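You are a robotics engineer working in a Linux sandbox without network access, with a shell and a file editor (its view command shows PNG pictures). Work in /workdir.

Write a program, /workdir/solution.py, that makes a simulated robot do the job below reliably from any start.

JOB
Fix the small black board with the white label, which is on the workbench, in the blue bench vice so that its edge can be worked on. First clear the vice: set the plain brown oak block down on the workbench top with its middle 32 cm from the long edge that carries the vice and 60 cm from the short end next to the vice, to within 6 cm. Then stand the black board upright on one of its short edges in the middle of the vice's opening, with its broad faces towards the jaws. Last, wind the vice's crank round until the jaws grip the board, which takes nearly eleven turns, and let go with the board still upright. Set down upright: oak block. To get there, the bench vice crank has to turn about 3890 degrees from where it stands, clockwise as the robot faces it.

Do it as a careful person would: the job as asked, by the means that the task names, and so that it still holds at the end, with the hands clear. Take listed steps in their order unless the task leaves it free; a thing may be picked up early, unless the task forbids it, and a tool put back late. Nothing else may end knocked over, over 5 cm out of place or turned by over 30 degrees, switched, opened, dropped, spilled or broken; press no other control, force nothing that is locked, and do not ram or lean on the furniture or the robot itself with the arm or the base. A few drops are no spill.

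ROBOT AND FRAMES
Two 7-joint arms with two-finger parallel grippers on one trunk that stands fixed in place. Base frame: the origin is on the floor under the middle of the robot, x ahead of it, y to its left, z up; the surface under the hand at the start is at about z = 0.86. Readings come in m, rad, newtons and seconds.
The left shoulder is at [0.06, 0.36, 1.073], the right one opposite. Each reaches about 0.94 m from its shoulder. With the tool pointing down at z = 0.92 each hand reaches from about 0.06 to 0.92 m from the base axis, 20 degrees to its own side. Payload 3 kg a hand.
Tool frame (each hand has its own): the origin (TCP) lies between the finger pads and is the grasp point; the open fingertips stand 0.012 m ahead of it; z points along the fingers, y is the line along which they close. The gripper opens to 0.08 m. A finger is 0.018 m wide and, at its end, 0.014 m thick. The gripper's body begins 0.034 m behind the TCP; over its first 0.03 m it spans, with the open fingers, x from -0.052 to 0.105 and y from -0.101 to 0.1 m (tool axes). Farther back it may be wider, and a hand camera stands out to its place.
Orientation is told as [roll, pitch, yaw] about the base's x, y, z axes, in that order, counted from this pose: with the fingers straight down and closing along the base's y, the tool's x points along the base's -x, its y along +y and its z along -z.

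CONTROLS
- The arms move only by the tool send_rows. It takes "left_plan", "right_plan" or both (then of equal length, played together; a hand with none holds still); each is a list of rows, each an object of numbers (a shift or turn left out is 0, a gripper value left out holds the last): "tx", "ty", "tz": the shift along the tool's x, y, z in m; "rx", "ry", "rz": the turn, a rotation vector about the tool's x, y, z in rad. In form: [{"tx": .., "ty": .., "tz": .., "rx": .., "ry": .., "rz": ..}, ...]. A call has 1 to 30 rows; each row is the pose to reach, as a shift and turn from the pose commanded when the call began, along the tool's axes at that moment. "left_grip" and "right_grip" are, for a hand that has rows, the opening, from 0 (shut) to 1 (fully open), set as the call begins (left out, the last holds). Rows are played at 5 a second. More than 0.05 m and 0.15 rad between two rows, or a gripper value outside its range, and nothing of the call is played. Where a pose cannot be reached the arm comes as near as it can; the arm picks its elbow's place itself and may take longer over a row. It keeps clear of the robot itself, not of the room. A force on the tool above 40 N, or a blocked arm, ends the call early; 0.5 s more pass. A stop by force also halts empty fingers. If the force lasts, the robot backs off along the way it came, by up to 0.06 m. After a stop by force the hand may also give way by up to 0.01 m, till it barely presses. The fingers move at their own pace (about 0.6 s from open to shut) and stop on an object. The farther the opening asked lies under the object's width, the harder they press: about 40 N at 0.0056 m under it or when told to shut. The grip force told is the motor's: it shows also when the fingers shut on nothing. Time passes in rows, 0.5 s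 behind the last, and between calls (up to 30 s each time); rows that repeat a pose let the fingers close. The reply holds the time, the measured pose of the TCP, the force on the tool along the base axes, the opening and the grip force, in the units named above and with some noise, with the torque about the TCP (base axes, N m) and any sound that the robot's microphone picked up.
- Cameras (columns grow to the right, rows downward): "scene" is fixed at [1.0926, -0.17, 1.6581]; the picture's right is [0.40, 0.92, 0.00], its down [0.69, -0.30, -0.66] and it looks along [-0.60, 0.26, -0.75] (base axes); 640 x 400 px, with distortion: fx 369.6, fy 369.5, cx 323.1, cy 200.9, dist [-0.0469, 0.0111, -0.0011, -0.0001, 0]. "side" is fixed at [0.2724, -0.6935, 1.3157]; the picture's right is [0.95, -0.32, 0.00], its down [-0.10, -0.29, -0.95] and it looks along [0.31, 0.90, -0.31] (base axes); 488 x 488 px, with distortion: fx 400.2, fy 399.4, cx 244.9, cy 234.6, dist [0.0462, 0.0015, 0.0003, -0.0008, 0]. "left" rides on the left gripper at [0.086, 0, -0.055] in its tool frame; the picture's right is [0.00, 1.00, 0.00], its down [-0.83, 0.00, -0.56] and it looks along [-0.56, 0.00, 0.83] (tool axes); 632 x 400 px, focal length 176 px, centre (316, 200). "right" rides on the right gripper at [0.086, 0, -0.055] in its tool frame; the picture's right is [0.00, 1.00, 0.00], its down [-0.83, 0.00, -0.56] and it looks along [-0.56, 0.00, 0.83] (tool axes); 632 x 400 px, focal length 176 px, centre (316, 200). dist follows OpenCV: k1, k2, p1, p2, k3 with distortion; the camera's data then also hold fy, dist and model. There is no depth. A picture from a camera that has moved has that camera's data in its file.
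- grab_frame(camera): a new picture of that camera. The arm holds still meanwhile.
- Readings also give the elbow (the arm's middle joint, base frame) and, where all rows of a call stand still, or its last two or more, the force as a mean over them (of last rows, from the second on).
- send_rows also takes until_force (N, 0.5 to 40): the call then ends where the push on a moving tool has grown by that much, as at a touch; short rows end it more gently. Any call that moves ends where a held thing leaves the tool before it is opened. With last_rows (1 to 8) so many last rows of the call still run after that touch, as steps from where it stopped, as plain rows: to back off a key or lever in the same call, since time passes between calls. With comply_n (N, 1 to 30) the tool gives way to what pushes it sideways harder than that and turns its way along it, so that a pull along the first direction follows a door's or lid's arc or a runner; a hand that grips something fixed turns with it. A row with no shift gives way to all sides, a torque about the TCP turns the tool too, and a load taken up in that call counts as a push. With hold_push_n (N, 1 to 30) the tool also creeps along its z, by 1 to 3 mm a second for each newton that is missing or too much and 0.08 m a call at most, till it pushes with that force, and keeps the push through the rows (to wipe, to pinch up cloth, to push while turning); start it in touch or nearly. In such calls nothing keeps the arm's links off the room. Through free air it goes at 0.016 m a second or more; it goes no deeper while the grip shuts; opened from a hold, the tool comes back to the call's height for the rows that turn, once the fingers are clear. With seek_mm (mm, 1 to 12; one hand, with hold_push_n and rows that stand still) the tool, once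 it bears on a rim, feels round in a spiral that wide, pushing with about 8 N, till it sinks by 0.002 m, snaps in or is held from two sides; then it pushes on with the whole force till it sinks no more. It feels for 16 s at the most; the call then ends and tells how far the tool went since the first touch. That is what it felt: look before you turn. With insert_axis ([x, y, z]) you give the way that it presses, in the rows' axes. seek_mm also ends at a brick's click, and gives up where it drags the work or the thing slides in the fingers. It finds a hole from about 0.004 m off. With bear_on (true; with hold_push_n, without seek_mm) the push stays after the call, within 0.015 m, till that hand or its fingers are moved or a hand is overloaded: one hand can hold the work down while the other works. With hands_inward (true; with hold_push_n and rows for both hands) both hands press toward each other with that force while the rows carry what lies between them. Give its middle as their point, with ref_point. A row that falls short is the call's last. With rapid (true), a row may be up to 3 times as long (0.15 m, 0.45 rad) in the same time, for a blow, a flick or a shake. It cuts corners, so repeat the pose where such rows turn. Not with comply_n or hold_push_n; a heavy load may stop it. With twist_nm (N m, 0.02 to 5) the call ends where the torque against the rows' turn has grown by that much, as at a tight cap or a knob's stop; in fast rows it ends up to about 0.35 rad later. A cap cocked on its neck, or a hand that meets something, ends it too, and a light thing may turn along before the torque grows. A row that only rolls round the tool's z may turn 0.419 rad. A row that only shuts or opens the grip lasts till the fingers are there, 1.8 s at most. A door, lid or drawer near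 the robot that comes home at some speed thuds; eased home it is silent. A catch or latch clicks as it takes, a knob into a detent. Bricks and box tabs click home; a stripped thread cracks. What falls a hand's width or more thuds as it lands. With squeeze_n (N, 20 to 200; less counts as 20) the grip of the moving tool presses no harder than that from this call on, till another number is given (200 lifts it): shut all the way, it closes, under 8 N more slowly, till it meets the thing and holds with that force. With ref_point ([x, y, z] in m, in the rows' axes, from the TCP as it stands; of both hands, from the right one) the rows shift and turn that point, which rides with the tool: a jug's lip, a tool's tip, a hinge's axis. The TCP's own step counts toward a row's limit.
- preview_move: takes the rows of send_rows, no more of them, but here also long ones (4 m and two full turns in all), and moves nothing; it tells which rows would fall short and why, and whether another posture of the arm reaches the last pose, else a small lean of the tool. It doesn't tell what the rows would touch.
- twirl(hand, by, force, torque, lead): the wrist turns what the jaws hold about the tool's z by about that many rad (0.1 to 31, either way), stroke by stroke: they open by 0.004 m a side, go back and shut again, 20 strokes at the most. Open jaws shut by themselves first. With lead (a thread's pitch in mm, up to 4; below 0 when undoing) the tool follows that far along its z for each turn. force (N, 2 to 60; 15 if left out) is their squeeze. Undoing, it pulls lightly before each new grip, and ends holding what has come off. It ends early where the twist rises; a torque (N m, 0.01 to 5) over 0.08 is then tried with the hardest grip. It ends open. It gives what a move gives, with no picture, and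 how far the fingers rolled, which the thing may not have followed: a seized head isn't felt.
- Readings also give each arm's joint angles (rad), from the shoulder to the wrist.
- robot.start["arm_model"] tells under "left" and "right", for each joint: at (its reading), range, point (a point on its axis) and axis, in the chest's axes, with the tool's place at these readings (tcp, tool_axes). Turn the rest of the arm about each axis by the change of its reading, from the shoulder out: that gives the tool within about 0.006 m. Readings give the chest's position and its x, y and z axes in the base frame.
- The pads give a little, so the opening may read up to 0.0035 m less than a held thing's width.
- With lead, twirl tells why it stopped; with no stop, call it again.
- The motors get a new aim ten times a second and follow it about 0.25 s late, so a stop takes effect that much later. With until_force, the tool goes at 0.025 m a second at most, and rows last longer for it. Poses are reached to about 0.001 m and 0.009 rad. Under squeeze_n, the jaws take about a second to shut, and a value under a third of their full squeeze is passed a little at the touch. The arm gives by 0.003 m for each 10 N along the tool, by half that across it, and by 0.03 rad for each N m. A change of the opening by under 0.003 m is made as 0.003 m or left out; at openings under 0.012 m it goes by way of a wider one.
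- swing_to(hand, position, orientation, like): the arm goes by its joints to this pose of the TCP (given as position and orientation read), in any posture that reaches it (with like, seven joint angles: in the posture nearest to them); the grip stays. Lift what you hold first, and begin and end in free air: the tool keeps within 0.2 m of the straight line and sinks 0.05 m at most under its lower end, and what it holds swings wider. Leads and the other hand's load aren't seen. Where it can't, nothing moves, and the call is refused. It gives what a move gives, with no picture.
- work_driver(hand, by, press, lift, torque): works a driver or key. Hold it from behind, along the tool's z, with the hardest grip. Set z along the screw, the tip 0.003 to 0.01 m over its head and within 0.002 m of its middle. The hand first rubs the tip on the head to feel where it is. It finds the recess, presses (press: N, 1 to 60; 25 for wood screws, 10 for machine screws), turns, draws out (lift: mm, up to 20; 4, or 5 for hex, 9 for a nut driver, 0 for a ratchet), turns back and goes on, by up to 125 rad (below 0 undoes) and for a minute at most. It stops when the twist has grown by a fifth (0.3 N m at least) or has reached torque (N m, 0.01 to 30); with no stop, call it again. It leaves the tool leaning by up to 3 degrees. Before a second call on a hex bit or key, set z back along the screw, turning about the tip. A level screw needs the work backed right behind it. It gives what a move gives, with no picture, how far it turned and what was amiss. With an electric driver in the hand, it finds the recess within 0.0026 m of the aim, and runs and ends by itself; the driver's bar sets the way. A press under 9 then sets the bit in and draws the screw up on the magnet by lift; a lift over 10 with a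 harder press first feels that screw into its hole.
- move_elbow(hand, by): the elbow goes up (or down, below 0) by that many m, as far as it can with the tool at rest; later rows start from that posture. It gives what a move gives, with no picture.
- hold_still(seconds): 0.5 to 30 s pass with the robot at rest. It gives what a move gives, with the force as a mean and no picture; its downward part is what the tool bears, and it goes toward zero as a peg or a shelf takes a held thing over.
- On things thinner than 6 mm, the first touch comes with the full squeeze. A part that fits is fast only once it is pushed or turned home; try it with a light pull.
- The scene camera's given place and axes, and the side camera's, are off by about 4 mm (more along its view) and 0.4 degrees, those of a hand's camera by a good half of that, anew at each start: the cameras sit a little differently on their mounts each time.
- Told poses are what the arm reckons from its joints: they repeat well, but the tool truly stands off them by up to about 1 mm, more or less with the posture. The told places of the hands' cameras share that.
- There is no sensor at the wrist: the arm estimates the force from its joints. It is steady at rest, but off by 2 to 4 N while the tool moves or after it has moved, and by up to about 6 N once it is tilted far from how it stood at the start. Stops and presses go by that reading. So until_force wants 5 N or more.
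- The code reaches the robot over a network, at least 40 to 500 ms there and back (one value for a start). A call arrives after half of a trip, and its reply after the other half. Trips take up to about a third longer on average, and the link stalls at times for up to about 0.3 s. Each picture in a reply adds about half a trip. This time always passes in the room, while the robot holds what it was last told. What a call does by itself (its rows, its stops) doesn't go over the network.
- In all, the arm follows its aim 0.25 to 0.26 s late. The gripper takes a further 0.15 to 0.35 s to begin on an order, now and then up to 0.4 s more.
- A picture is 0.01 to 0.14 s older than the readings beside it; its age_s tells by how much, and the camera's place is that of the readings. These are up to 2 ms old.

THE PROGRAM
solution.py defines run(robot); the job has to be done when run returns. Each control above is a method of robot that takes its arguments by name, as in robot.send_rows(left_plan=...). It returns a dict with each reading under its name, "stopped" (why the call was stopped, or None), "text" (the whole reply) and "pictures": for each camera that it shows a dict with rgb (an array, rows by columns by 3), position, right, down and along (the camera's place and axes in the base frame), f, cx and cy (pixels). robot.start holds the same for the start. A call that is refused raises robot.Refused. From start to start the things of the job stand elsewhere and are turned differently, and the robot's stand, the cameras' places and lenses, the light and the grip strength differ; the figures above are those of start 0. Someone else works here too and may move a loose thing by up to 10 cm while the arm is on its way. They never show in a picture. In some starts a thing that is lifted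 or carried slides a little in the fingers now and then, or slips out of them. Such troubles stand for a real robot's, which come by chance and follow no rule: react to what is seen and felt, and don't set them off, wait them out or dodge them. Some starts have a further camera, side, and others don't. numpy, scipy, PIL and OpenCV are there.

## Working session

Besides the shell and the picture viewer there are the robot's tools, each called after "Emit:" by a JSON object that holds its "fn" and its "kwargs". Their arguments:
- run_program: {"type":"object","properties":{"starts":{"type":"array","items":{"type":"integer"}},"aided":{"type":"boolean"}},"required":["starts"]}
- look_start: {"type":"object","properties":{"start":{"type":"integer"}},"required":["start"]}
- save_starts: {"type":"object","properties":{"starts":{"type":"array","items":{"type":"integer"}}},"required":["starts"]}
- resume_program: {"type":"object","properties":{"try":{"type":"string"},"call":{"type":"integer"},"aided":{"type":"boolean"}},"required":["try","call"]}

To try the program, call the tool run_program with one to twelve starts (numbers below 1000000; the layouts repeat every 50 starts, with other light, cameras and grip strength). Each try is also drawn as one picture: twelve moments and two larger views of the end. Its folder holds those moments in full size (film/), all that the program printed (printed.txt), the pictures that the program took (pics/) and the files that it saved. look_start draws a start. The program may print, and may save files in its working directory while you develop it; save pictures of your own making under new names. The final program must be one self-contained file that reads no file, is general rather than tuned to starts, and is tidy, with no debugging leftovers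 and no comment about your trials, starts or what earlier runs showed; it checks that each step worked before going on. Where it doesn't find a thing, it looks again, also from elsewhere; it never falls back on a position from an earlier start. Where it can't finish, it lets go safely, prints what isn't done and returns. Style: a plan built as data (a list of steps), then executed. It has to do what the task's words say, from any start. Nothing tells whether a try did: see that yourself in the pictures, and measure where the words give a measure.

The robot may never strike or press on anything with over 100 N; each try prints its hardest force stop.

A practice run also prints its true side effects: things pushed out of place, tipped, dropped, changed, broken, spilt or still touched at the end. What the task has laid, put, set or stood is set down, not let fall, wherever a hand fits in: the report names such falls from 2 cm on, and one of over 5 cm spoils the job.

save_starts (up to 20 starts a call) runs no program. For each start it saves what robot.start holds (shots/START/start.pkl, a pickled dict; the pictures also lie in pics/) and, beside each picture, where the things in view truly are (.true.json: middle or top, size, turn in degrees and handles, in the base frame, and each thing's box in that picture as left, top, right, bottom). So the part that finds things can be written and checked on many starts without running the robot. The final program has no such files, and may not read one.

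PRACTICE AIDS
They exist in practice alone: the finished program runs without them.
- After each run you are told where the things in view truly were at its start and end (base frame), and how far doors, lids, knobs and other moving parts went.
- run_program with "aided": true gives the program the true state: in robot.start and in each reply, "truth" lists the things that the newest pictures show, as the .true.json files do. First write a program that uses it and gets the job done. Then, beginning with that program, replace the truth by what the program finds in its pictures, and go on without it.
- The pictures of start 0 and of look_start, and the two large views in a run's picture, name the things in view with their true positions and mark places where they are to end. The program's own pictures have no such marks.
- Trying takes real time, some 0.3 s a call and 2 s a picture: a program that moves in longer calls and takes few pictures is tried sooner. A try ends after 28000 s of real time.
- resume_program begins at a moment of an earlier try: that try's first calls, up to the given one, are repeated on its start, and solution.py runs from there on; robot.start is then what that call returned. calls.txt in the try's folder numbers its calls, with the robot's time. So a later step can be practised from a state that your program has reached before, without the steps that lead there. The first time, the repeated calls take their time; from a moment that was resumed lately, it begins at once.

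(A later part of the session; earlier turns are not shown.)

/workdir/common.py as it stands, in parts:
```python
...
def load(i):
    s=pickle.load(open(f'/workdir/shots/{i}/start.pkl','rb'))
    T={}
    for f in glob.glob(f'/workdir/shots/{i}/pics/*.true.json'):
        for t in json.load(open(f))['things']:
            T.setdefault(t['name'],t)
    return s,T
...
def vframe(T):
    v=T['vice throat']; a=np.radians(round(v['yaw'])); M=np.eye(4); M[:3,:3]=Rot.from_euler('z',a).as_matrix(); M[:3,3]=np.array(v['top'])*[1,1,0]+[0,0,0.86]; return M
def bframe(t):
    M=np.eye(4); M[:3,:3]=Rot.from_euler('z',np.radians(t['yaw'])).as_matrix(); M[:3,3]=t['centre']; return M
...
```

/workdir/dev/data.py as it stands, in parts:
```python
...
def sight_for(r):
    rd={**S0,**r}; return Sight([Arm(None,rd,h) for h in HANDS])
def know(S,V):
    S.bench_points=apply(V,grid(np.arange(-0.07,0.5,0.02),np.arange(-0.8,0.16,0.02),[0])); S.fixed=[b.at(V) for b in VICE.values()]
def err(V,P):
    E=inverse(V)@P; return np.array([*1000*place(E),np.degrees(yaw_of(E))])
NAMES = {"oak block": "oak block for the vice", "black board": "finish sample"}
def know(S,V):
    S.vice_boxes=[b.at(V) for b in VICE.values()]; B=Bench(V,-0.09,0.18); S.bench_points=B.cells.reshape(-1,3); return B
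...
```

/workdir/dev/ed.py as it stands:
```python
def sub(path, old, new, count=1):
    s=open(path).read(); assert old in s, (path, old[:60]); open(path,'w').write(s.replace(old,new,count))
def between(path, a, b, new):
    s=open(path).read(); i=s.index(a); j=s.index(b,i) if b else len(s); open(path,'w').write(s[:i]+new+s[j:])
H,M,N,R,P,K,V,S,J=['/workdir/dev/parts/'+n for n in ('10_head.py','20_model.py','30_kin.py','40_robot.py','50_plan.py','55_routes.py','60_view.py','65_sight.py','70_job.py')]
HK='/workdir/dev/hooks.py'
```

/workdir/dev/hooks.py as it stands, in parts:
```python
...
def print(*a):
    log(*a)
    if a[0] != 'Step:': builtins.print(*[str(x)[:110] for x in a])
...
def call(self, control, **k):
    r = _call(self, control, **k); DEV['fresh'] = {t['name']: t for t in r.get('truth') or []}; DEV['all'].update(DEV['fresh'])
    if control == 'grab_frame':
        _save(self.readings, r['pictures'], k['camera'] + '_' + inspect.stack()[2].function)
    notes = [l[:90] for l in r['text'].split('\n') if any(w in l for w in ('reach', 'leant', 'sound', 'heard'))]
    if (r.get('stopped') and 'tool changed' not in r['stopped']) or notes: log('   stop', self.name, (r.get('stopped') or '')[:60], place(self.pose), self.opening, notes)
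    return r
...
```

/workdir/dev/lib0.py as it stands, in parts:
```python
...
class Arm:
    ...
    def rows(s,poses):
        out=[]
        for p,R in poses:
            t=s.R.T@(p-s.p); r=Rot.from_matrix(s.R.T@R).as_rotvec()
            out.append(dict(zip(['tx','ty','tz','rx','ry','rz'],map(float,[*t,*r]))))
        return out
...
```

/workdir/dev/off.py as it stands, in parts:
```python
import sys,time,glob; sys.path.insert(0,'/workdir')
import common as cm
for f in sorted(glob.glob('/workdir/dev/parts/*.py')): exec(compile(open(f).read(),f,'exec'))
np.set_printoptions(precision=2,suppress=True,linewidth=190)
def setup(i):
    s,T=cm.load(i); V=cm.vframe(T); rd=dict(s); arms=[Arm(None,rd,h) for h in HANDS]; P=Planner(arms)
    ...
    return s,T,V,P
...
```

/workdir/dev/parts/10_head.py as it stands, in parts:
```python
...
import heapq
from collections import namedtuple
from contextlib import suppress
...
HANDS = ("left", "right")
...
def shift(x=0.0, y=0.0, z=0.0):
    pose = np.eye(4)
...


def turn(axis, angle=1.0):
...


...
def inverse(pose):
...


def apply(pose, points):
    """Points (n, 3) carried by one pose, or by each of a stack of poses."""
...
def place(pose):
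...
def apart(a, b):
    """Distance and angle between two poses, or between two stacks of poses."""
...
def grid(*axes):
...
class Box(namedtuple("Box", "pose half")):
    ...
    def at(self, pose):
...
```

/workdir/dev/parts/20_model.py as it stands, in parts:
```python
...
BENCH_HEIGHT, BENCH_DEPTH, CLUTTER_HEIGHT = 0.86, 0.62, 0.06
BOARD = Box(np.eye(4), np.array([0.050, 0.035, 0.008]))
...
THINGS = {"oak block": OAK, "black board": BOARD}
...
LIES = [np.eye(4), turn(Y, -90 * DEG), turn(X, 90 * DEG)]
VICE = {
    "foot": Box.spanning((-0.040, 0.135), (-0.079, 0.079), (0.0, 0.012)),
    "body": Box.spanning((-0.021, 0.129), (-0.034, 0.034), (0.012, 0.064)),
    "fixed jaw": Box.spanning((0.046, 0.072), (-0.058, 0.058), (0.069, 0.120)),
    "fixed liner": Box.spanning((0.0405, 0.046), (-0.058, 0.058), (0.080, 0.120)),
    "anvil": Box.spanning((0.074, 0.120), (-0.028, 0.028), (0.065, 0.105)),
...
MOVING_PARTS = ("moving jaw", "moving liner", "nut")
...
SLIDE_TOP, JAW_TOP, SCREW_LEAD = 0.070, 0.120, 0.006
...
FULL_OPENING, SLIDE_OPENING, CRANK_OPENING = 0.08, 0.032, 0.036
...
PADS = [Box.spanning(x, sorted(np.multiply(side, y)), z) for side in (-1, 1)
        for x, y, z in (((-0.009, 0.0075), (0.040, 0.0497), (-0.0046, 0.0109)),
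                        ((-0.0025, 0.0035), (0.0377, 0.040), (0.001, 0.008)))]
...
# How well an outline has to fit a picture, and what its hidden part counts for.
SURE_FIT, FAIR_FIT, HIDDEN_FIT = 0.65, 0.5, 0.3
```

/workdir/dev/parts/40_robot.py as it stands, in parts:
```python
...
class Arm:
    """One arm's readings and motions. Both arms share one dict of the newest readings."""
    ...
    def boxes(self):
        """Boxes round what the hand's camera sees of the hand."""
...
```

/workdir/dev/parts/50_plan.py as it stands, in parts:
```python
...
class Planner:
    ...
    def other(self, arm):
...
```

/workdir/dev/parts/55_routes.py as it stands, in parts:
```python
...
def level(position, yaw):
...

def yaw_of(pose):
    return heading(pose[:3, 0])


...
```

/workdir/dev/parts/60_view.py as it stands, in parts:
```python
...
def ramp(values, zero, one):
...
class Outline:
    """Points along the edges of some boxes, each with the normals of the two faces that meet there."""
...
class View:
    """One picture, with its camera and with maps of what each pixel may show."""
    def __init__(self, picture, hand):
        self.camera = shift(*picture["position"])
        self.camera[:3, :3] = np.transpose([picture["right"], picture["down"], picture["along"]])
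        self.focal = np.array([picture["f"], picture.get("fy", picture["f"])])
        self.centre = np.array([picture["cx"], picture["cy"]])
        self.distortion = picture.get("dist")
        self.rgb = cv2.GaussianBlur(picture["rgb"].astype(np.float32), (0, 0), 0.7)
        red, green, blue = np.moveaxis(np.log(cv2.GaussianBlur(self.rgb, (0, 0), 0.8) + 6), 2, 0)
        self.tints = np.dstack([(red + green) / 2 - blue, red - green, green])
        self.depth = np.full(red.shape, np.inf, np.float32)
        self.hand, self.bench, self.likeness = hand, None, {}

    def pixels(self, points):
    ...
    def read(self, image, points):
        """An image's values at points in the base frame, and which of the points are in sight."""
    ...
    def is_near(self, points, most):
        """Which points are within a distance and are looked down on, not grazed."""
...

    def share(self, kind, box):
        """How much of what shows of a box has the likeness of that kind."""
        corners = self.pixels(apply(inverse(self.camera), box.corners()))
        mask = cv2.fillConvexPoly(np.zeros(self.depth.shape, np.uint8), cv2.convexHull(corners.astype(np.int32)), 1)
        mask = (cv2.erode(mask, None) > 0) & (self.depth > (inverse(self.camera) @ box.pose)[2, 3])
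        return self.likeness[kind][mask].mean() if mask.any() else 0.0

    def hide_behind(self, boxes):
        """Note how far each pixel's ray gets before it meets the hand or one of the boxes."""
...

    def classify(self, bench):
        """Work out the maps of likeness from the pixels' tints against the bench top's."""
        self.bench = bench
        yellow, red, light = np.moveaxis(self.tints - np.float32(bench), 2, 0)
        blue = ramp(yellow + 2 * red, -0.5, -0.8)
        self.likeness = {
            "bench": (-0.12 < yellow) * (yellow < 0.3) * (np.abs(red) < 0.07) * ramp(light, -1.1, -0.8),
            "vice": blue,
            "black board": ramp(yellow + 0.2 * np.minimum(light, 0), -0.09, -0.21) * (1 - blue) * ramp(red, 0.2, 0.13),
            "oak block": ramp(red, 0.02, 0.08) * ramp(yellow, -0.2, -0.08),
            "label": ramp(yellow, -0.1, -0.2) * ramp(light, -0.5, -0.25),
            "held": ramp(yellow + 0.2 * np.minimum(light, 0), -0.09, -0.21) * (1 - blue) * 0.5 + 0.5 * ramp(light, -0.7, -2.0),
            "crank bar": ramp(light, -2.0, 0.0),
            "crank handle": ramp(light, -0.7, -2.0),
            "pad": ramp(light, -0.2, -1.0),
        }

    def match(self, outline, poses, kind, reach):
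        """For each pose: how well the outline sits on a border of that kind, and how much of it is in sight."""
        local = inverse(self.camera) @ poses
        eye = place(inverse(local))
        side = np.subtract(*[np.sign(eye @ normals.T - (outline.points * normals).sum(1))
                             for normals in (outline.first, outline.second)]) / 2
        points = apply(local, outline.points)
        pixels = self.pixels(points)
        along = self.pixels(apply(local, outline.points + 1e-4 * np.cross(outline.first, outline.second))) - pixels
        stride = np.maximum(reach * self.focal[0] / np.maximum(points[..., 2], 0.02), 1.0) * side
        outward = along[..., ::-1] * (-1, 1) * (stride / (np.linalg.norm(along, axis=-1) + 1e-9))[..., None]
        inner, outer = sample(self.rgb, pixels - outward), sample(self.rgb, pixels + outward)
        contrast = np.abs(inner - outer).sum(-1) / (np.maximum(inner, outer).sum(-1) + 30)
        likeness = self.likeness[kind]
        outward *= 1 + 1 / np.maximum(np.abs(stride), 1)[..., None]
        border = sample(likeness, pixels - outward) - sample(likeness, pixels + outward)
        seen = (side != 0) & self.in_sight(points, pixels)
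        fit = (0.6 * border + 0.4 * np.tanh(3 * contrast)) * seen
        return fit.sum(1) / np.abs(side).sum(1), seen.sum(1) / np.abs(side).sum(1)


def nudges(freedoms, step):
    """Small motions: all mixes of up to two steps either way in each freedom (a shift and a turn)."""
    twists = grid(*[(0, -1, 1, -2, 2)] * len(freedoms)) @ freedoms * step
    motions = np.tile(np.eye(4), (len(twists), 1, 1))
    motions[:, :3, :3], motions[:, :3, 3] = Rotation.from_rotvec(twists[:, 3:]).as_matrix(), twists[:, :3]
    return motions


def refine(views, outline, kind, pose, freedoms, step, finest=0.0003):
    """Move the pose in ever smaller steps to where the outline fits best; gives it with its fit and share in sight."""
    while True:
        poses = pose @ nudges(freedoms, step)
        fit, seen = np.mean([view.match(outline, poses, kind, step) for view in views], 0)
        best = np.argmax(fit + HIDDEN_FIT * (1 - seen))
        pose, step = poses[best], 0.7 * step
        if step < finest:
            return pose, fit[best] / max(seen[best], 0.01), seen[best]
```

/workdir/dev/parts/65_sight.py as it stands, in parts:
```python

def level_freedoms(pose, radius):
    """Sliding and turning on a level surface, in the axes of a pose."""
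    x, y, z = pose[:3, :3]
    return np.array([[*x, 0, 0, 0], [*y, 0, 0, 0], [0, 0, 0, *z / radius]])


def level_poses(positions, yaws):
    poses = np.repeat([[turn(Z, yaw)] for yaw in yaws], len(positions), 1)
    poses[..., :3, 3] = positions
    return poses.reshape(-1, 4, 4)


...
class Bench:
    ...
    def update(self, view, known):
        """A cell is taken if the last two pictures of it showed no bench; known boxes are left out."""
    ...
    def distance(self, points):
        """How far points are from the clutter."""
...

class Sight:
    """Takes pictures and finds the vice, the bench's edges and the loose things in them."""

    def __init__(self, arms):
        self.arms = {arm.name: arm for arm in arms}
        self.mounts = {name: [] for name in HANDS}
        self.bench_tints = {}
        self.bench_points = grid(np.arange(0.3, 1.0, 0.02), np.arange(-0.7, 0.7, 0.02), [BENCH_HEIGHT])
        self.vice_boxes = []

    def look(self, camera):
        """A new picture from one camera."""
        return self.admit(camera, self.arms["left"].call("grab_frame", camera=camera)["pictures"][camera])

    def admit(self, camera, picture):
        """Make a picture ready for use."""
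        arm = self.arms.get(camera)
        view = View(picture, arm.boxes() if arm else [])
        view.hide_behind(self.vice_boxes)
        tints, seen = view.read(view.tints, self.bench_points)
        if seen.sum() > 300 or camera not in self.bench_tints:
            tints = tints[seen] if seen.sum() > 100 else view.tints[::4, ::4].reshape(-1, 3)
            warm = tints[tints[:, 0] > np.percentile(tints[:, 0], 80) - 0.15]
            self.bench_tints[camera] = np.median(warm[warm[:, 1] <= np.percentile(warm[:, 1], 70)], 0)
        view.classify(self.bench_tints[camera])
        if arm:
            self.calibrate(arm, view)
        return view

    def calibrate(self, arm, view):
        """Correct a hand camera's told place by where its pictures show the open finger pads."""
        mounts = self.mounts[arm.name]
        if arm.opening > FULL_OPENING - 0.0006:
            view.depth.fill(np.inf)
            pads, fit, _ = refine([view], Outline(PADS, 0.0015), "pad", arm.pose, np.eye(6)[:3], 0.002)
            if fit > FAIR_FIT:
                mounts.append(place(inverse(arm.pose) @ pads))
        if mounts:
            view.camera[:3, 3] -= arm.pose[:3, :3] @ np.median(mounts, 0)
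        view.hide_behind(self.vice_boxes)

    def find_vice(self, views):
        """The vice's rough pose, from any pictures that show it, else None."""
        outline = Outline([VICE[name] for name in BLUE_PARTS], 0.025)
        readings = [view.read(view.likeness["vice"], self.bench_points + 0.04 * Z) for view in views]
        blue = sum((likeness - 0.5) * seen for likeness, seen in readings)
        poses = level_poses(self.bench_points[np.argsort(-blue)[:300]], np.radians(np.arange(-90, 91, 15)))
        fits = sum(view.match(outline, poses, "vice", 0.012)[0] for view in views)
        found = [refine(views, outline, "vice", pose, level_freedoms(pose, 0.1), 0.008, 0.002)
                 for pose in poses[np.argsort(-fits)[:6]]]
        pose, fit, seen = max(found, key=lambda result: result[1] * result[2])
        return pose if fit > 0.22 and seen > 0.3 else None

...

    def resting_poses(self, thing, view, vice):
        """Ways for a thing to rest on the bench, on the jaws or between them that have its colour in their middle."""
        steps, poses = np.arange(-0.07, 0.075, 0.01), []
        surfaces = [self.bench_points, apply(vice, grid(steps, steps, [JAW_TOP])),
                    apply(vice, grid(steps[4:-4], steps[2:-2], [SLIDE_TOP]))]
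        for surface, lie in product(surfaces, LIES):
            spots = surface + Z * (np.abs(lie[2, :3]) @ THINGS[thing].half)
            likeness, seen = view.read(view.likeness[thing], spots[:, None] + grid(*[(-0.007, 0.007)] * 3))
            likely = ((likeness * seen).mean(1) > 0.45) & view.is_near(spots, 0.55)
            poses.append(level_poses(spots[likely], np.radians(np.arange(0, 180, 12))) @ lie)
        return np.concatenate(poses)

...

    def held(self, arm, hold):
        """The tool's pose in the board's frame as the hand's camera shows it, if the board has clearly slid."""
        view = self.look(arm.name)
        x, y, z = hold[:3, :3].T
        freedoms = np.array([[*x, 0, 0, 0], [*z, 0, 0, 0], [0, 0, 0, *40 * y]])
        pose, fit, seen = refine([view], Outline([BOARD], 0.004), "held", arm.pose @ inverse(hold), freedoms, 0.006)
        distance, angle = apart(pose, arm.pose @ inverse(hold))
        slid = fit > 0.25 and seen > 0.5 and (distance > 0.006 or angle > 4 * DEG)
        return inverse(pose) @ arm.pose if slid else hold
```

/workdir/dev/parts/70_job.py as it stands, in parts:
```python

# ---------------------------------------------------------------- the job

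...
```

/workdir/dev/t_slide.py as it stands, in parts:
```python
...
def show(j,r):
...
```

```bash
cd /workdir && python - <<'E'
import sys; sys.path.insert(0,'dev')
from ed import *
between(V,'    def classify(','    def match(','''    def classify(self, bench):
        """Work out the maps of likeness from the pixels' tints against the bench top's."""
        self.bench = bench
        yellow, red, light = np.moveaxis(self.tints - np.float32(bench), 2, 0)
        blue = ramp(yellow + 2 * red, -0.5, -0.8)
        oak = ramp(red, 0.02, 0.07) * ramp(red + 0.09 * light, -0.03, 0.01) * ramp(yellow, -0.2, -0.08)
        stain = np.maximum(ramp(red - 0.4 * yellow, 0.035, 0.075) * ramp(light, -0.4, -0.7), ramp(light, -1.7, -2.1))
        sheen = ramp(yellow + 0.2 * np.minimum(light, 0), -0.09, -0.21) * (1 - blue) * ramp(red, 0.2, 0.13)
        steel = cv2.dilate(np.isfinite(self.depth).astype(np.uint8), None, iterations=3)
        self.likeness = {
            "bench": (-0.12 < yellow) * (yellow < 0.3) * (np.abs(red) < 0.07) * ramp(light, -1.1, -0.8),
            "vice": blue,
            "black board": np.maximum(stain * (1 - oak), sheen * (1 - 0.7 * steel).astype(np.float32)),
            "oak block": oak,
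            "label": ramp(yellow, -0.1, -0.2) * ramp(light, -0.5, -0.25),
            "crank bar": ramp(light, -2.0, 0.0),
            "crank handle": ramp(light, -0.7, -2.0),
        }

''')
sub(V,'''        self.hand, self.bench, self.likeness = hand, None, {}
''','''        self.hand, self.bench = hand, None
        self.likeness = {"pad": ramp(green - np.median(green), 0.3, -0.5)}
''')
sub(V,'''        return fit.sum(1) / np.abs(side).sum(1), seen.sum(1) / np.abs(side).sum(1)''','''        return np.array([fit.sum(1), seen.sum(1)]) / np.maximum(np.abs(side).sum(1), 1)''')
between(V,'def nudges(','def level_freedoms','''def nudges(freedoms, step):
    """Small motions: all mixes of steps either way in each freedom (a shift and a turn)."""
    twists = grid(*[(0, -1, 1, -2, 2) if len(freedoms) <= 3 else (0, -1, 1)] * len(freedoms)) @ freedoms * step
    motions = np.tile(np.eye(4), (len(twists), 1, 1))
    motions[:, :3, :3], motions[:, :3, 3] = Rotation.from_rotvec(twists[:, 3:]).as_matrix(), twists[:, :3]
    return motions


def refine(views, outline, kind, pose, freedoms, step, finest=0.0003):
    """Move the pose in ever smaller steps to where the outline fits best; gives it with its fit and share in sight."""
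    while True:
        poses = pose @ nudges(freedoms, step)
        fit, seen = sum(view.match(outline, poses, kind, step) for view in views)
        best = np.argmax(fit - HIDDEN_FIT * seen)
        pose, step = poses[best], step * (0.7 if len(freedoms) <= 3 else 0.8)
        if step < finest:
            return pose, fit[best] / max(seen[best], 0.01), seen[best]


''')
sub(V,'''        return self.likeness[kind][mask].mean() if mask.any() else 0.0''','''        return self.likeness[kind][mask]''')
sub(V,'''    def share(self, kind, box):
        """How much of what shows of a box has the likeness of that kind."""''','''    def within(self, kind, box):
        """The likeness to a kind of each pixel at which a box should show."""''')
sub(V,'''def level_freedoms''','''def share(views, kind, box):
    """How much of what should show of a box has the likeness of a kind."""
    likeness = np.concatenate([view.within(kind, box) for view in views])
    return likeness.sum() / max(len(likeness), 1)


def agreement(views, kind, points):
    """The likeness of points to a kind, as a mean over the pictures that show them."""
    likeness, seen = np.swapaxes([view.read(view.likeness[kind], points) for view in views], 0, 1)
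    return (likeness * seen).sum(0) / np.maximum(seen.sum(0), 1)


def level_freedoms''')

between(S,'class Sight:','    def find_vice','''class Sight:
    """Takes pictures and finds the vice, the bench's edges and the loose things in them."""

    def __init__(self, arms, poses):
        self.arms, self.poses = {arm.name: arm for arm in arms}, poses
        self.mounts, self.bench_tints = defaultdict(list), defaultdict(list)
        self.bench_points = grid(np.arange(0.3, 1.0, 0.02), np.arange(-0.7, 0.7, 0.02), [BENCH_HEIGHT])
        self.vice_boxes = []

    def thing_boxes(self, but=None):
        return [THINGS[thing].at(pose) for thing, pose in self.poses.items() if thing != but and pose is not None]

    def look(self, camera):
        """A new picture from one camera."""
        return self.admit(camera, self.arms["left"].call("grab_frame", camera=camera)["pictures"][camera])

    def admit(self, camera, picture):
        """Make a picture ready for use."""
        arm = self.arms.get(camera)
        view = View(picture, arm.boxes() if arm else [])
        if arm:
            self.calibrate(arm, view)
        view.hide_behind(self.vice_boxes + self.thing_boxes())
        tints, seen = view.read(view.tints, self.bench_points)
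        if seen.sum() > 300 or not self.bench_tints[camera]:
            tints = tints[seen] if seen.sum() > 100 else view.tints[::4, ::4].reshape(-1, 3)
            warm = tints[tints[:, 0] > np.percentile(tints[:, 0], 80) - 0.15]
            self.bench_tints[camera].append(np.median(warm[warm[:, 1] <= np.percentile(warm[:, 1], 70)], 0))
        view.hide_behind(self.vice_boxes)
        view.classify(np.median(self.bench_tints[camera], 0))
        return view

    def calibrate(self, arm, view):
        """Correct a hand camera's told place by where its pictures show the open finger pads."""
        mounts = self.mounts[arm.name]
        if arm.opening > FULL_OPENING - 0.0006:
            pads, fit, _ = refine([view], Outline(PADS, 0.0015), "pad", arm.pose, np.eye(6)[:3], 0.002)
            if fit > FAIR_FIT:
                mounts.append(place(inverse(arm.pose) @ pads))
        if mounts:
            view.camera[:3, 3] -= arm.pose[:3, :3] @ np.median(mounts, 0)

''')
sub(H,'from collections import namedtuple','from collections import defaultdict, namedtuple')
sub(S,'return pose if fit > 0.22 and seen > 0.3 else None','return pose if fit > 0.22 and seen > 0.9 else None')
between(S,'    def resting_poses','    def held(','''    def resting_poses(self, thing, views, vice):
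        """Ways for a thing to rest on the bench, on the jaws or between them that have its colour in their middle."""
        steps, poses = np.arange(-0.07, 0.075, 0.01), []
        surfaces = [self.bench_points, apply(vice, grid(steps, steps, [JAW_TOP])),
                    apply(vice, grid(steps[4:-4], steps[2:-2], [SLIDE_TOP]))]
        for surface, lie in product(surfaces, LIES):
            spots = surface + Z * (np.abs(lie[2, :3]) @ THINGS[thing].half)
            likely = agreement(views, thing, spots[:, None] + grid(*[(-0.007, 0.007)] * 3)).mean(1) > 0.45
            poses.append(level_poses(spots[likely & views[-1].is_near(spots, 0.55)], np.radians(np.arange(0, 180, 12))) @ lie)
        return np.concatenate(poses)

    @staticmethod
    def tumbled_poses(thing, views, point):
        """Poses turned every way, at the places near a point where the pictures agree best on the thing's colour."""
        steps = np.arange(-0.16, 0.165, 0.01)
        cells = grid(point[0] + steps, point[1] + steps, BENCH_HEIGHT + np.arange(0.005, 0.2, 0.01)).reshape(len(steps), len(steps), -1, 3)
        density = ndimage.gaussian_filter(ramp(agreement(views, thing, cells), 0.55, 0.85), 1.5, mode="constant")
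        peaks = np.argsort(-(density * (density == ndimage.maximum_filter(density, 5))).ravel())[:3]
        spots = cells.reshape(-1, 3)[peaks, None] + grid(*[(-0.01, 0, 0.01)] * 3)
        return placed(spots.reshape(-1, 3), [turn(twist) for twist in Rotation.random(500, 0).as_rotvec()])

    def fit(self, thing, views, pose, tumbled=False):
        """A pose made exact, after a score of how sure it is."""
        box, outline = THINGS[thing], Outline([THINGS[thing]], 0.01 if tumbled else 0.005)
        freedoms = np.diag([1, 1, 1, 25, 20, 20]) if tumbled else level_freedoms(pose, 0.05)
        pose, fit, seen = refine(views, outline, thing, pose, freedoms, 0.005, 0.0006 if tumbled else 0.0003)
        edges, others = apply(pose, outline.points), self.vice_boxes + self.thing_boxes(but=thing)
        gap = min(edges[:, 2].min() - BENCH_HEIGHT, *(other.distance(edges).min() for other in others))
        score = (fit * ramp(seen / (1 + tumbled), 0.3, 0.6) * ramp(share(views, thing, box.at(pose)), 0.5, 0.8)
                 * ramp(abs(gap), 0.012, 0.005))
        if thing == "black board" and pose[2, 3] < BENCH_HEIGHT + 0.01:
            score *= 0.85 + 0.15 * ramp(share(views, "label", box.at(pose)), 0.02, 0.07)
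        return score, pose

    def best_fit(self, thing, views, poses, tumbled=False):
        """The best that can be made of some rough poses, after its score."""
        found, outline = [(0.0, None)], Outline([THINGS[thing]], 0.02)
        fit, seen = np.hstack([sum(view.match(outline, part, thing, 0.007) for view in views)
                               for part in np.array_split(poses, 1 + len(poses) // 5000)])
        rank = np.where(seen > 0.4, fit - HIDDEN_FIT * seen, -np.inf)
        while len(found) <= 8 and np.isfinite(rank).any():
            best = poses[rank.argmax()]
            found.append(self.fit(thing, views, best, tumbled))
            alike = (np.abs((poses[:, :3, :3] * best[:3, :3]).sum(1)) > 0.87).all(1)
            rank[alike & (np.linalg.norm(place(poses) - place(best), axis=1) < 0.025)] = -np.inf
        return max(found, key=lambda result: result[0])

    def find(self, thing, views, vice, point):
        """Where pictures of the surroundings of a point show a loose thing best, after a score."""
        for view in views:
            view.hide_behind(self.vice_boxes + self.thing_boxes(but=thing))
        score, pose = self.best_fit(thing, views, self.resting_poses(thing, views, vice))
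        if len(views) > 2 and score < SURE_FIT:
            tumbled = self.best_fit(thing, views, self.tumbled_poses(thing, views, point), True)
            if tumbled[0] > score + 0.06:
                return tumbled
        return score, pose

    def check(self, thing, view):
        """A loose thing's exact pose if a picture shows it about where it is known to be, else None."""
        view.hide_behind(self.vice_boxes + self.thing_boxes(but=thing))
        score, pose = self.fit(thing, [view], self.poses[thing])
        return pose if score > LEAST_FIT else None

''')
sub(S,'Outline([BOARD], 0.004), "held",','Outline([BOARD], 0.004), "black board",')
between(V,'def level_poses',None,'''def placed(positions, turns):
    """All the poses that have one of the positions and one of the turns."""
    poses = np.repeat(np.array(turns)[:, None], len(positions), 1)
    poses[..., :3, 3] = positions
    return poses.reshape(-1, 4, 4)


def level_poses(positions, yaws):
    return placed(positions, [turn(Z, yaw) for yaw in yaws])
''')
sub(M,'SURE_FIT, FAIR_FIT, HIDDEN_FIT = 0.65, 0.5, 0.3','SURE_FIT, FAIR_FIT, LEAST_FIT, HIDDEN_FIT = 0.62, 0.48, 0.4, 0.3')
sub('dev/data.py','return Sight([Arm(None,rd,h) for h in HANDS])','return Sight([Arm(None,rd,h) for h in HANDS],dict.fromkeys(THINGS))')
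E
cat >> dev/data.py <<'E'
def truth_pose(t,V):
    if t['tilt']<3: return cm.bframe(t)
    if abs(t['tilt']-90)<3 and abs(t['centre'][2]-0.98)<0.003: return level(t['centre'],np.radians(t['yaw']+90))@LIES[1]
def replay(run):
    """yields (k, tag, Sight, view, picture, truth, V, fresh names) with one Sight kept through the run"""
    S=None
    for f in sorted(glob.glob(f'/workdir/runs/{run}/g_*.pkl')):
        r=pickle.load(open(f,'rb')); T=r['all']; k=int(f.split('/')[-1][2:4])
        if S is None:
            S=sight_for(r); V=cm.vframe(T)
            for it in r['pictures'].items(): S.admit(*it)
            know(S,V); continue
        S.arms['left'].readings.update(r); c=(T.get('bench vice crank',{}).get('now') or 0)/360*0.006
        S.vice_boxes=[b.at(V@shift(c) if n in MOVING_PARTS else V) for n,b in VICE.items()]
        for t in THINGS: S.poses[t]=truth_pose(T[NAMES[t]],V)
        h,p=list(r['pictures'].items())[0]
        yield k,f.split('/')[-1][5:-4],S,S.admit(h,p),p,T,V,[t['name'] for t in r.get('truth') or []]
E
cat > dev/t_check.py <<'E'
import sys; sys.path.insert(0,'dev')
from data import *
rng=np.random.default_rng(0); rows=[]
for run in sys.argv[1:]:
    for k,tag,S,v,p,T,V,fresh in replay(run.split('/')[-1]):
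        for t in THINGS:
            P=S.poses[t]
            if P is None or NAMES[t] not in fresh or np.linalg.norm(place(P)-place(v.camera))>0.42: continue
            if t=='black board' and 0.02<P[2,3]-0.86 and abs(P[2,3]-0.98)>0.003: continue
            v.hide_behind(S.vice_boxes+S.thing_boxes(t)); seen=v.match(Outline([THINGS[t]],0.005),P[None],t,0.001)[1,0]
            if seen<0.6: continue
            sc,Q=S.fit(t,[v],P@shift(*(P[:3,:3].T@np.r_[rng.normal(size=2)*0.003,0]))); e=err(V,Q)-err(V,P)
            bad=max((s for s,R in (S.fit(t,[v],shift(*0.05*turn(Z,a)[:3,0])@P) for a in rng.uniform(0,6.3,3)) if apart(R,P)[0]>0.008),default=0)
            rows.append((t[:3]+('V' if P[2,3]>0.95 else 'B'),run[-9:],k,tag,sc,share([v],t,THINGS[t].at(P)),np.linalg.norm(e[:3]),bad,np.linalg.norm(place(P)-place(v.camera))))
pickle.dump(rows,open(f'v/rows_{len(sys.argv)}_{sys.argv[1][-5:]}.pkl','wb'))
for kind in sorted({r[0] for r in rows}):
    R=[r for r in rows if r[0]==kind]; a=np.array([r[4:] for r in R])
    print(kind,len(R),'score',np.percentile(a[:,0],[0,5,25,50]),'share',np.percentile(a[:,1],[0,5,50]),'err',np.percentile(a[:,2],[50,90,100]),'bad',np.percentile(a[:,3],[90,97,100]))
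    print('    low:',[(r[1],r[2],r[3][-7:],round(r[4],2),round(r[8],2)) for r in sorted(R,key=lambda r:r[4])[:5]])
E
export OMP_NUM_THREADS=1; (python dev/t_check.py runs/008* runs/009_start[01] > v/p0.txt 2>&1 & python dev/t_check.py runs/009_start[23] runs/010_start{4,5,13,23} > v/p1.txt 2>&1; wait); cat v/p0.txt v/p1.txt | sed 's/np.float[0-9]*//g'
```

```text
Traceback (most recent call last):
  File "/workdir/dev/t_check.py", line 5, in <module>
    for k,tag,S,v,p,T,V,fresh in replay(run.split('/')[-1]):
                                 ~~~~~~^^^^^^^^^^^^^^^^^^^^
  File "/workdir/dev/data.py", line 57, in replay
    for it in r['pictures'].items(): S.admit(*it)
                                     ~~~~~~~^^^^^
  File "/workdir/dev/parts/65_sight.py", line 78, in admit
    self.calibrate(arm, view)
    ~~~~~~~~~~~~~~^^^^^^^^^^^
  File "/workdir/dev/parts/65_sight.py", line 86, in calibrate
    pads, fit, _ = refine([view], Outline(PADS, 0.0015), "pad", arm.pose, np.eye(6)[:3], 0.002)
                   ~~~~~~^^^^^^^^^^^^^^^^^^^^^^^^^^^^^^^^^^^^^^^^^^^^^^^^^^^^^^^^^^^^^^^^^^^^^^
  File "/workdir/dev/parts/60_view.py", line 157, in refine
    fit, seen = np.mean([view.match(outline, poses, kind, step) for view in views], 0)
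                         ~~~~~~~~~~^^^^^^^^^^^^^^^^^^^^^^^^^^^^
  File "/workdir/dev/parts/60_view.py", line 137, in match
    likeness = self.likeness[kind]
               ~~~~~~~~~~~~~^^^^^^
KeyError: 'pad'
Traceback (most recent call last):
  File "/workdir/dev/t_check.py", line 5, in <module>
    for k,tag,S,v,p,T,V,fresh in replay(run.split('/')[-1]):
                                 ~~~~~~^^^^^^^^^^^^^^^^^^^^
  File "/workdir/dev/data.py", line 57, in replay
    for it in r['pictures'].items(): S.admit(*it)
                                     ~~~~~~~^^^^^
  File "/workdir/dev/parts/65_sight.py", line 78, in admit
    self.calibrate(arm, view)
    ~~~~~~~~~~~~~~^^^^^^^^^^^
  File "/workdir/dev/parts/65_sight.py", line 86, in calibrate
    pads, fit, _ = refine([view], Outline(PADS, 0.0015), "pad", arm.pose, np.eye(6)[:3], 0.002)
                   ~~~~~~^^^^^^^^^^^^^^^^^^^^^^^^^^^^^^^^^^^^^^^^^^^^^^^^^^^^^^^^^^^^^^^^^^^^^^
  File "/workdir/dev/parts/60_view.py", line 157, in refine
    fit, seen = np.mean([view.match(outline, poses, kind, step) for view in views], 0)
                         ~~~~~~~~~~^^^^^^^^^^^^^^^^^^^^^^^^^^^^
  File "/workdir/dev/parts/60_view.py", line 137, in match
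    likeness = self.likeness[kind]
               ~~~~~~~~~~~~~^^^^^^
KeyError: 'pad'Traceback (most recent call last):
  File "<stdin>", line 28, in <module>
  File "/workdir/dev/ed.py", line 4, in between
    s=open(path).read(); i=s.index(a); j=s.index(b,i) if b else len(s); open(path,'w').write(s[:i]+new+s[j:])
                                         ~~~~~~~^^^^^
ValueError: substring not found
```

```bash
cd /workdir && python - <<'E'
import sys; sys.path.insert(0,'dev')
from ed import *
sub(V,'''        self.hand, self.bench = hand, None
        self.likeness = {"pad": ramp(green - np.median(green), 0.3, -0.5)}
''','''        self.hand, self.bench, self.likeness = hand, None, {}
''')
sub(V,'''            "crank bar": ramp''','''            "pad": ramp(light, -0.2, -1.0),
            "crank bar": ramp''')
between(V,'def nudges(',None,'''def share(views, kind, box):
    """How much of what should show of a box has the likeness of a kind."""
    likeness = np.concatenate([view.within(kind, box) for view in views])
    return likeness.sum() / max(len(likeness), 1)


def agreement(views, kind, points):
    """The likeness of points to a kind, as a mean over the pictures that show them."""
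    likeness, seen = np.swapaxes([view.read(view.likeness[kind], points) for view in views], 0, 1)
    return (likeness * seen).sum(0) / np.maximum(seen.sum(0), 1)


def level_freedoms(pose, radius):
    """Sliding and turning on a level surface, in the axes of a pose."""
    x, y, z = pose[:3, :3]
    return np.array([[*x, 0, 0, 0], [*y, 0, 0, 0], [0, 0, 0, *z / radius]])


def nudges(freedoms, step):
    """Small motions: all mixes of steps either way in each freedom (a shift and a turn)."""
    twists = grid(*[(0, -1, 1, -2, 2) if len(freedoms) <= 3 else (0, -1, 1)] * len(freedoms)) @ freedoms * step
    motions = np.tile(np.eye(4), (len(twists), 1, 1))
    motions[:, :3, :3], motions[:, :3, 3] = Rotation.from_rotvec(twists[:, 3:]).as_matrix(), twists[:, :3]
    return motions


def refine(views, outline, kind, pose, freedoms, step, finest=0.0003):
    """Move the pose in ever smaller steps to where the outline fits best; gives it with its fit and share in sight."""
    while True:
        poses = pose @ nudges(freedoms, step)
        fit, seen = sum(view.match(outline, poses, kind, step) for view in views)
        best = np.argmax(fit - HIDDEN_FIT * seen)
        pose, step = poses[best], step * (0.7 if len(freedoms) <= 3 else 0.8)
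        if step < finest:
            return pose, fit[best] / max(seen[best], 0.01), seen[best]


''')
sub(V,'''        return self.likeness[kind][mask].mean() if mask.any() else 0.0''','''        return self.likeness[kind][mask]''')
sub(V,'''    def share(self, kind, box):
        """How much of what shows of a box has the likeness of that kind."""''','''    def within(self, kind, box):
        """The likeness to a kind of each pixel at which a box should show."""''')
s=open(S).read(); open(S,'w').write(s[s.index('# ------------------------------------------------------'):])
sub(K,'''def yaw_of(pose):''','''def placed(positions, turns):
    """All the poses that have one of the positions and one of the turns."""
    poses = np.repeat(np.array(turns)[:, None], len(positions), 1)
    poses[..., :3, 3] = positions
    return poses.reshape(-1, 4, 4)


def level_poses(positions, yaws):
    return placed(positions, [turn(Z, yaw) for yaw in yaws])


def yaw_of(pose):''')
between(S,'class Sight:','    def calibrate','''class Sight:
    """Takes pictures and finds the vice, the bench's edges and the loose things in them."""

    def __init__(self, arms, poses):
        self.arms, self.poses = {arm.name: arm for arm in arms}, poses
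        self.mounts, self.bench_tints = defaultdict(list), defaultdict(list)
        self.bench_points = grid(np.arange(0.3, 1.0, 0.02), np.arange(-0.7, 0.7, 0.02), [BENCH_HEIGHT])
        self.vice_boxes = []

    def thing_boxes(self, but=None):
        return [THINGS[thing].at(pose) for thing, pose in self.poses.items() if thing != but and pose is not None]

    def look(self, camera):
        """A new picture from one camera."""
        return self.admit(camera, self.arms["left"].call("grab_frame", camera=camera)["pictures"][camera])

    def admit(self, camera, picture):
        """Make a picture ready for use."""
        arm = self.arms.get(camera)
        view = View(picture, arm.boxes() if arm else [])
        view.hide_behind(self.vice_boxes + self.thing_boxes())
        tints, seen = view.read(view.tints, self.bench_points)
        if seen.sum() > 300 or not self.bench_tints[camera]:
            tints = tints[seen] if seen.sum() > 100 else view.tints[::4, ::4].reshape(-1, 3)
            warm = tints[tints[:, 0] > np.percentile(tints[:, 0], 80) - 0.15]
            self.bench_tints[camera].append(np.median(warm[warm[:, 1] <= np.percentile(warm[:, 1], 70)], 0))
        view.hide_behind(self.vice_boxes)
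        view.classify(np.median(self.bench_tints[camera], 0))
        if arm:
            self.calibrate(arm, view)
        return view

''')
sub(H,'from collections import namedtuple','from collections import defaultdict, namedtuple')
sub(S,'return pose if fit > 0.22 and seen > 0.3 else None','return pose if fit > 0.22 and seen > 0.9 else None')
between(S,'    def resting_poses','    def held(','''    def resting_poses(self, thing, views, vice):
        """Ways for a thing to rest on the bench, on the jaws or between them that have its colour in their middle."""
        steps, poses = np.arange(-0.07, 0.075, 0.01), []
        surfaces = [self.bench_points, apply(vice, grid(steps, steps, [JAW_TOP])),
                    apply(vice, grid(steps[4:-4], steps[2:-2], [SLIDE_TOP]))]
        for surface, lie in product(surfaces, LIES):
            spots = surface + Z * (np.abs(lie[2, :3]) @ THINGS[thing].half)
            likely = agreement(views, thing, spots[:, None] + grid(*[(-0.007, 0.007)] * 3)).mean(1) > 0.45
            poses.append(level_poses(spots[likely & views[-1].is_near(spots, 0.55)], np.radians(np.arange(0, 180, 12))) @ lie)
        return np.concatenate(poses)

    @staticmethod
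    def tumbled_poses(thing, views, point):
        """Poses turned every way, at the places near a point where the pictures agree best on the thing's colour."""
        steps = np.arange(-0.16, 0.165, 0.01)
        cells = grid(point[0] + steps, point[1] + steps, BENCH_HEIGHT + np.arange(0.005, 0.2, 0.01)).reshape(len(steps), len(steps), -1, 3)
        density = ndimage.gaussian_filter(ramp(agreement(views, thing, cells), 0.55, 0.85), 1.5, mode="constant")
        peaks = np.argsort(-(density * (density == ndimage.maximum_filter(density, 5))).ravel())[:3]
        spots = cells.reshape(-1, 3)[peaks, None] + grid(*[(-0.01, 0, 0.01)] * 3)
        return placed(spots.reshape(-1, 3), [turn(twist) for twist in Rotation.random(500, 0).as_rotvec()])

    def fit(self, thing, views, pose, tumbled=False):
        """A pose made exact, after a score of how sure it is."""
        box, outline = THINGS[thing], Outline([THINGS[thing]], 0.01 if tumbled else 0.005)
        freedoms = np.diag([1, 1, 1, 25, 20, 20]) if tumbled else level_freedoms(pose, 0.05)
        pose, fit, seen = refine(views, outline, thing, pose, freedoms, 0.005, 0.0006 if tumbled else 0.0003)
        edges, others = apply(pose, outline.points), self.vice_boxes + self.thing_boxes(but=thing)
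        gap = min(edges[:, 2].min() - BENCH_HEIGHT, *(other.distance(edges).min() for other in others))
        score = (fit * ramp(seen / (1 + tumbled), 0.3, 0.6) * ramp(share(views, thing, box.at(pose)), 0.5, 0.8)
                 * ramp(abs(gap), 0.012, 0.005))
        if thing == "black board" and pose[2, 3] < BENCH_HEIGHT + 0.01:
            score *= 0.85 + 0.15 * ramp(share(views, "label", box.at(pose)), 0.02, 0.07)
        return score, pose

    def best_fit(self, thing, views, poses, tumbled=False):
        """The best that can be made of some rough poses, after its score."""
        found, outline = [(0.0, None)], Outline([THINGS[thing]], 0.02)
        fit, seen = np.hstack([sum(view.match(outline, part, thing, 0.007) for view in views)
                               for part in np.array_split(poses, 1 + len(poses) // 5000)])
        rank = np.where(seen > 0.4, fit - HIDDEN_FIT * seen, -np.inf)
        while len(found) <= 8 and np.isfinite(rank).any():
            best = poses[rank.argmax()]
            found.append(self.fit(thing, views, best, tumbled))
            alike = (np.abs((poses[:, :3, :3] * best[:3, :3]).sum(1)) > 0.87).all(1)
            rank[alike & (np.linalg.norm(place(poses) - place(best), axis=1) < 0.025)] = -np.inf
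        return max(found, key=lambda result: result[0])

    def find(self, thing, views, vice, point):
        """Where pictures of the surroundings of a point show a loose thing best, after a score."""
        for view in views:
            view.hide_behind(self.vice_boxes + self.thing_boxes(but=thing))
        score, pose = self.best_fit(thing, views, self.resting_poses(thing, views, vice))
        if len(views) > 2 and score < SURE_FIT:
            tumbled = self.best_fit(thing, views, self.tumbled_poses(thing, views, point), True)
            if tumbled[0] > score + 0.06:
                return tumbled
        return score, pose

    def check(self, thing, view):
        """A loose thing's exact pose if a picture shows it about where it is known to be, else None."""
        view.hide_behind(self.vice_boxes + self.thing_boxes(but=thing))
        score, pose = self.fit(thing, [view], self.poses[thing])
        return pose if score > LEAST_FIT else None

''')
sub(S,'Outline([BOARD], 0.004), "held",','Outline([BOARD], 0.004), "black board",')
sub(M,'SURE_FIT, FAIR_FIT, HIDDEN_FIT = 0.65, 0.5, 0.3','SURE_FIT, FAIR_FIT, LEAST_FIT, HIDDEN_FIT = 0.62, 0.48, 0.4, 0.3')
sub('dev/data.py','return Sight([Arm(None,rd,h) for h in HANDS])','return Sight([Arm(None,rd,h) for h in HANDS],dict.fromkeys(THINGS))')
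E
export OMP_NUM_THREADS=1; (python dev/t_check.py runs/008* runs/009_start[01] > v/p0.txt 2>&1 & python dev/t_check.py runs/009_start[23] runs/010_start{4,5,13,23} > v/p1.txt 2>&1; wait); cat v/p0.txt v/p1.txt | sed 's/np.float[0-9]*//g'
```

```text
blaB 65 score [0.57 0.59 0.64 0.7 ] share [0.84 0.89 0.96] err [1.33 2.17 3.92] bad [0.41 0.47 0.49]
    low: [('08_start9', 8, 'confirm', (0.57), (0.16)), ('08_start9', 10, 'd_board', (0.58), (0.1)), ('08_start9', 9, 'confirm', (0.59), (0.13)), ('08_start9', 11, 'confirm', (0.59), (0.24)), ('09_start1', 5, 'ove_oak', (0.6), (0.29))]
blaV 8 score [0.45 0.51 0.67 0.69] share [0.79 0.81 0.86] err [2.82 5.03 5.85] bad [0.42 0.43 0.43]
    low: [('09_start0', 11, 'ft_view', (0.45), (0.22)), ('08_start7', 13, 'd_board', (0.63), (0.16)), ('08_start0', 13, 'd_board', (0.68), (0.16)), ('8_start14', 17, 'd_board', (0.69), (0.16)), ('08_start9', 17, 'd_board', (0.69), (0.15))]
oakB 21 score [0.59 0.62 0.65 0.74] share [0.95 0.96 1.  ] err [1.18 1.82 2.35] bad [0.41 0.43 0.45]
    low: [('08_start7', 5, 'ove_oak', (0.59), (0.19)), ('08_start9', 5, 'ove_oak', (0.62), (0.19)), ('8_start30', 5, 'ove_oak', (0.62), (0.19)), ('08_start8', 7, 'ove_oak', (0.62), (0.22)), ('8_start14', 5, 'ove_oak', (0.63), (0.2))]
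oakV 16 score [0.53 0.54 0.62 0.65] share [0.89 0.9  0.93] err [4.07 6.19 6.87] bad [0.38 0.39 0.4 ]
    low: [('08_start9', 4, 'confirm', (0.53), (0.16)), ('8_start14', 4, 'confirm', (0.55), (0.17)), ('09_start0', 2, 'ft_view', (0.59), (0.2)), ('08_start0', 2, 'ft_view', (0.61), (0.2)), ('08_start9', 2, 'ht_view', (0.62), (0.19))]
blaB 55 score [0.56 0.61 0.69 0.71] share [0.88 0.9  0.94] err [1.18 2.51 4.41] bad [0.45 0.49 0.53]
    low: [('10_start4', 7, 'confirm', (0.56), (0.16)), ('0_start13', 8, 'confirm', (0.6), (0.15)), ('0_start13', 7, 'confirm', (0.61), (0.18)), ('10_start4', 8, 'e_board', (0.62), (0.18)), ('09_start2', 7, 'e_board', (0.62), (0.17))]
blaV 9 score [0.3  0.37 0.62 0.68] share [0.69 0.71 0.84] err [2.08 3.83 4.53] bad [0.27 0.28 0.28]
    low: [('10_start5', 11, 'ft_view', (0.3), (0.21)), ('10_start5', 10, 't_carry', (0.48), (0.17)), ('0_start13', 14, 'ht_view', (0.62), (0.21)), ('0_start13', 10, 't_carry', (0.63), (0.16)), ('09_start2', 11, 'ft_view', (0.68), (0.22))]
oakB 19 score [0.56 0.59 0.64 0.72] share [0.96 0.97 0.99] err [1.55 3.01 3.86] bad [0.36 0.5  0.65]
    low: [('09_start3', 11, 'ove_oak', (0.56), (0.18)), ('0_start13', 15, 'ht_view', (0.59), (0.3)), ('10_start4', 17, 'ht_view', (0.61), (0.3)), ('10_start5', 16, 'ht_view', (0.62), (0.3)), ('10_start4', 6, 't_carry', (0.63), (0.18))]
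oakV 43 score [0.44 0.45 0.59 0.65] share [0.9  0.91 0.98] err [1.47 5.69 8.71] bad [0.43 0.51 0.63]
    low: [('0_start23', 7, 'ht_view', (0.44), (0.18)), ('0_start23', 18, 'ht_view', (0.44), (0.18)), ('0_start23', 29, 'ht_view', (0.44), (0.18)), ('0_start13', 5, 'confirm', (0.48), (0.15)), ('0_start23', 35, 'confirm', (0.57), (0.11))]
```

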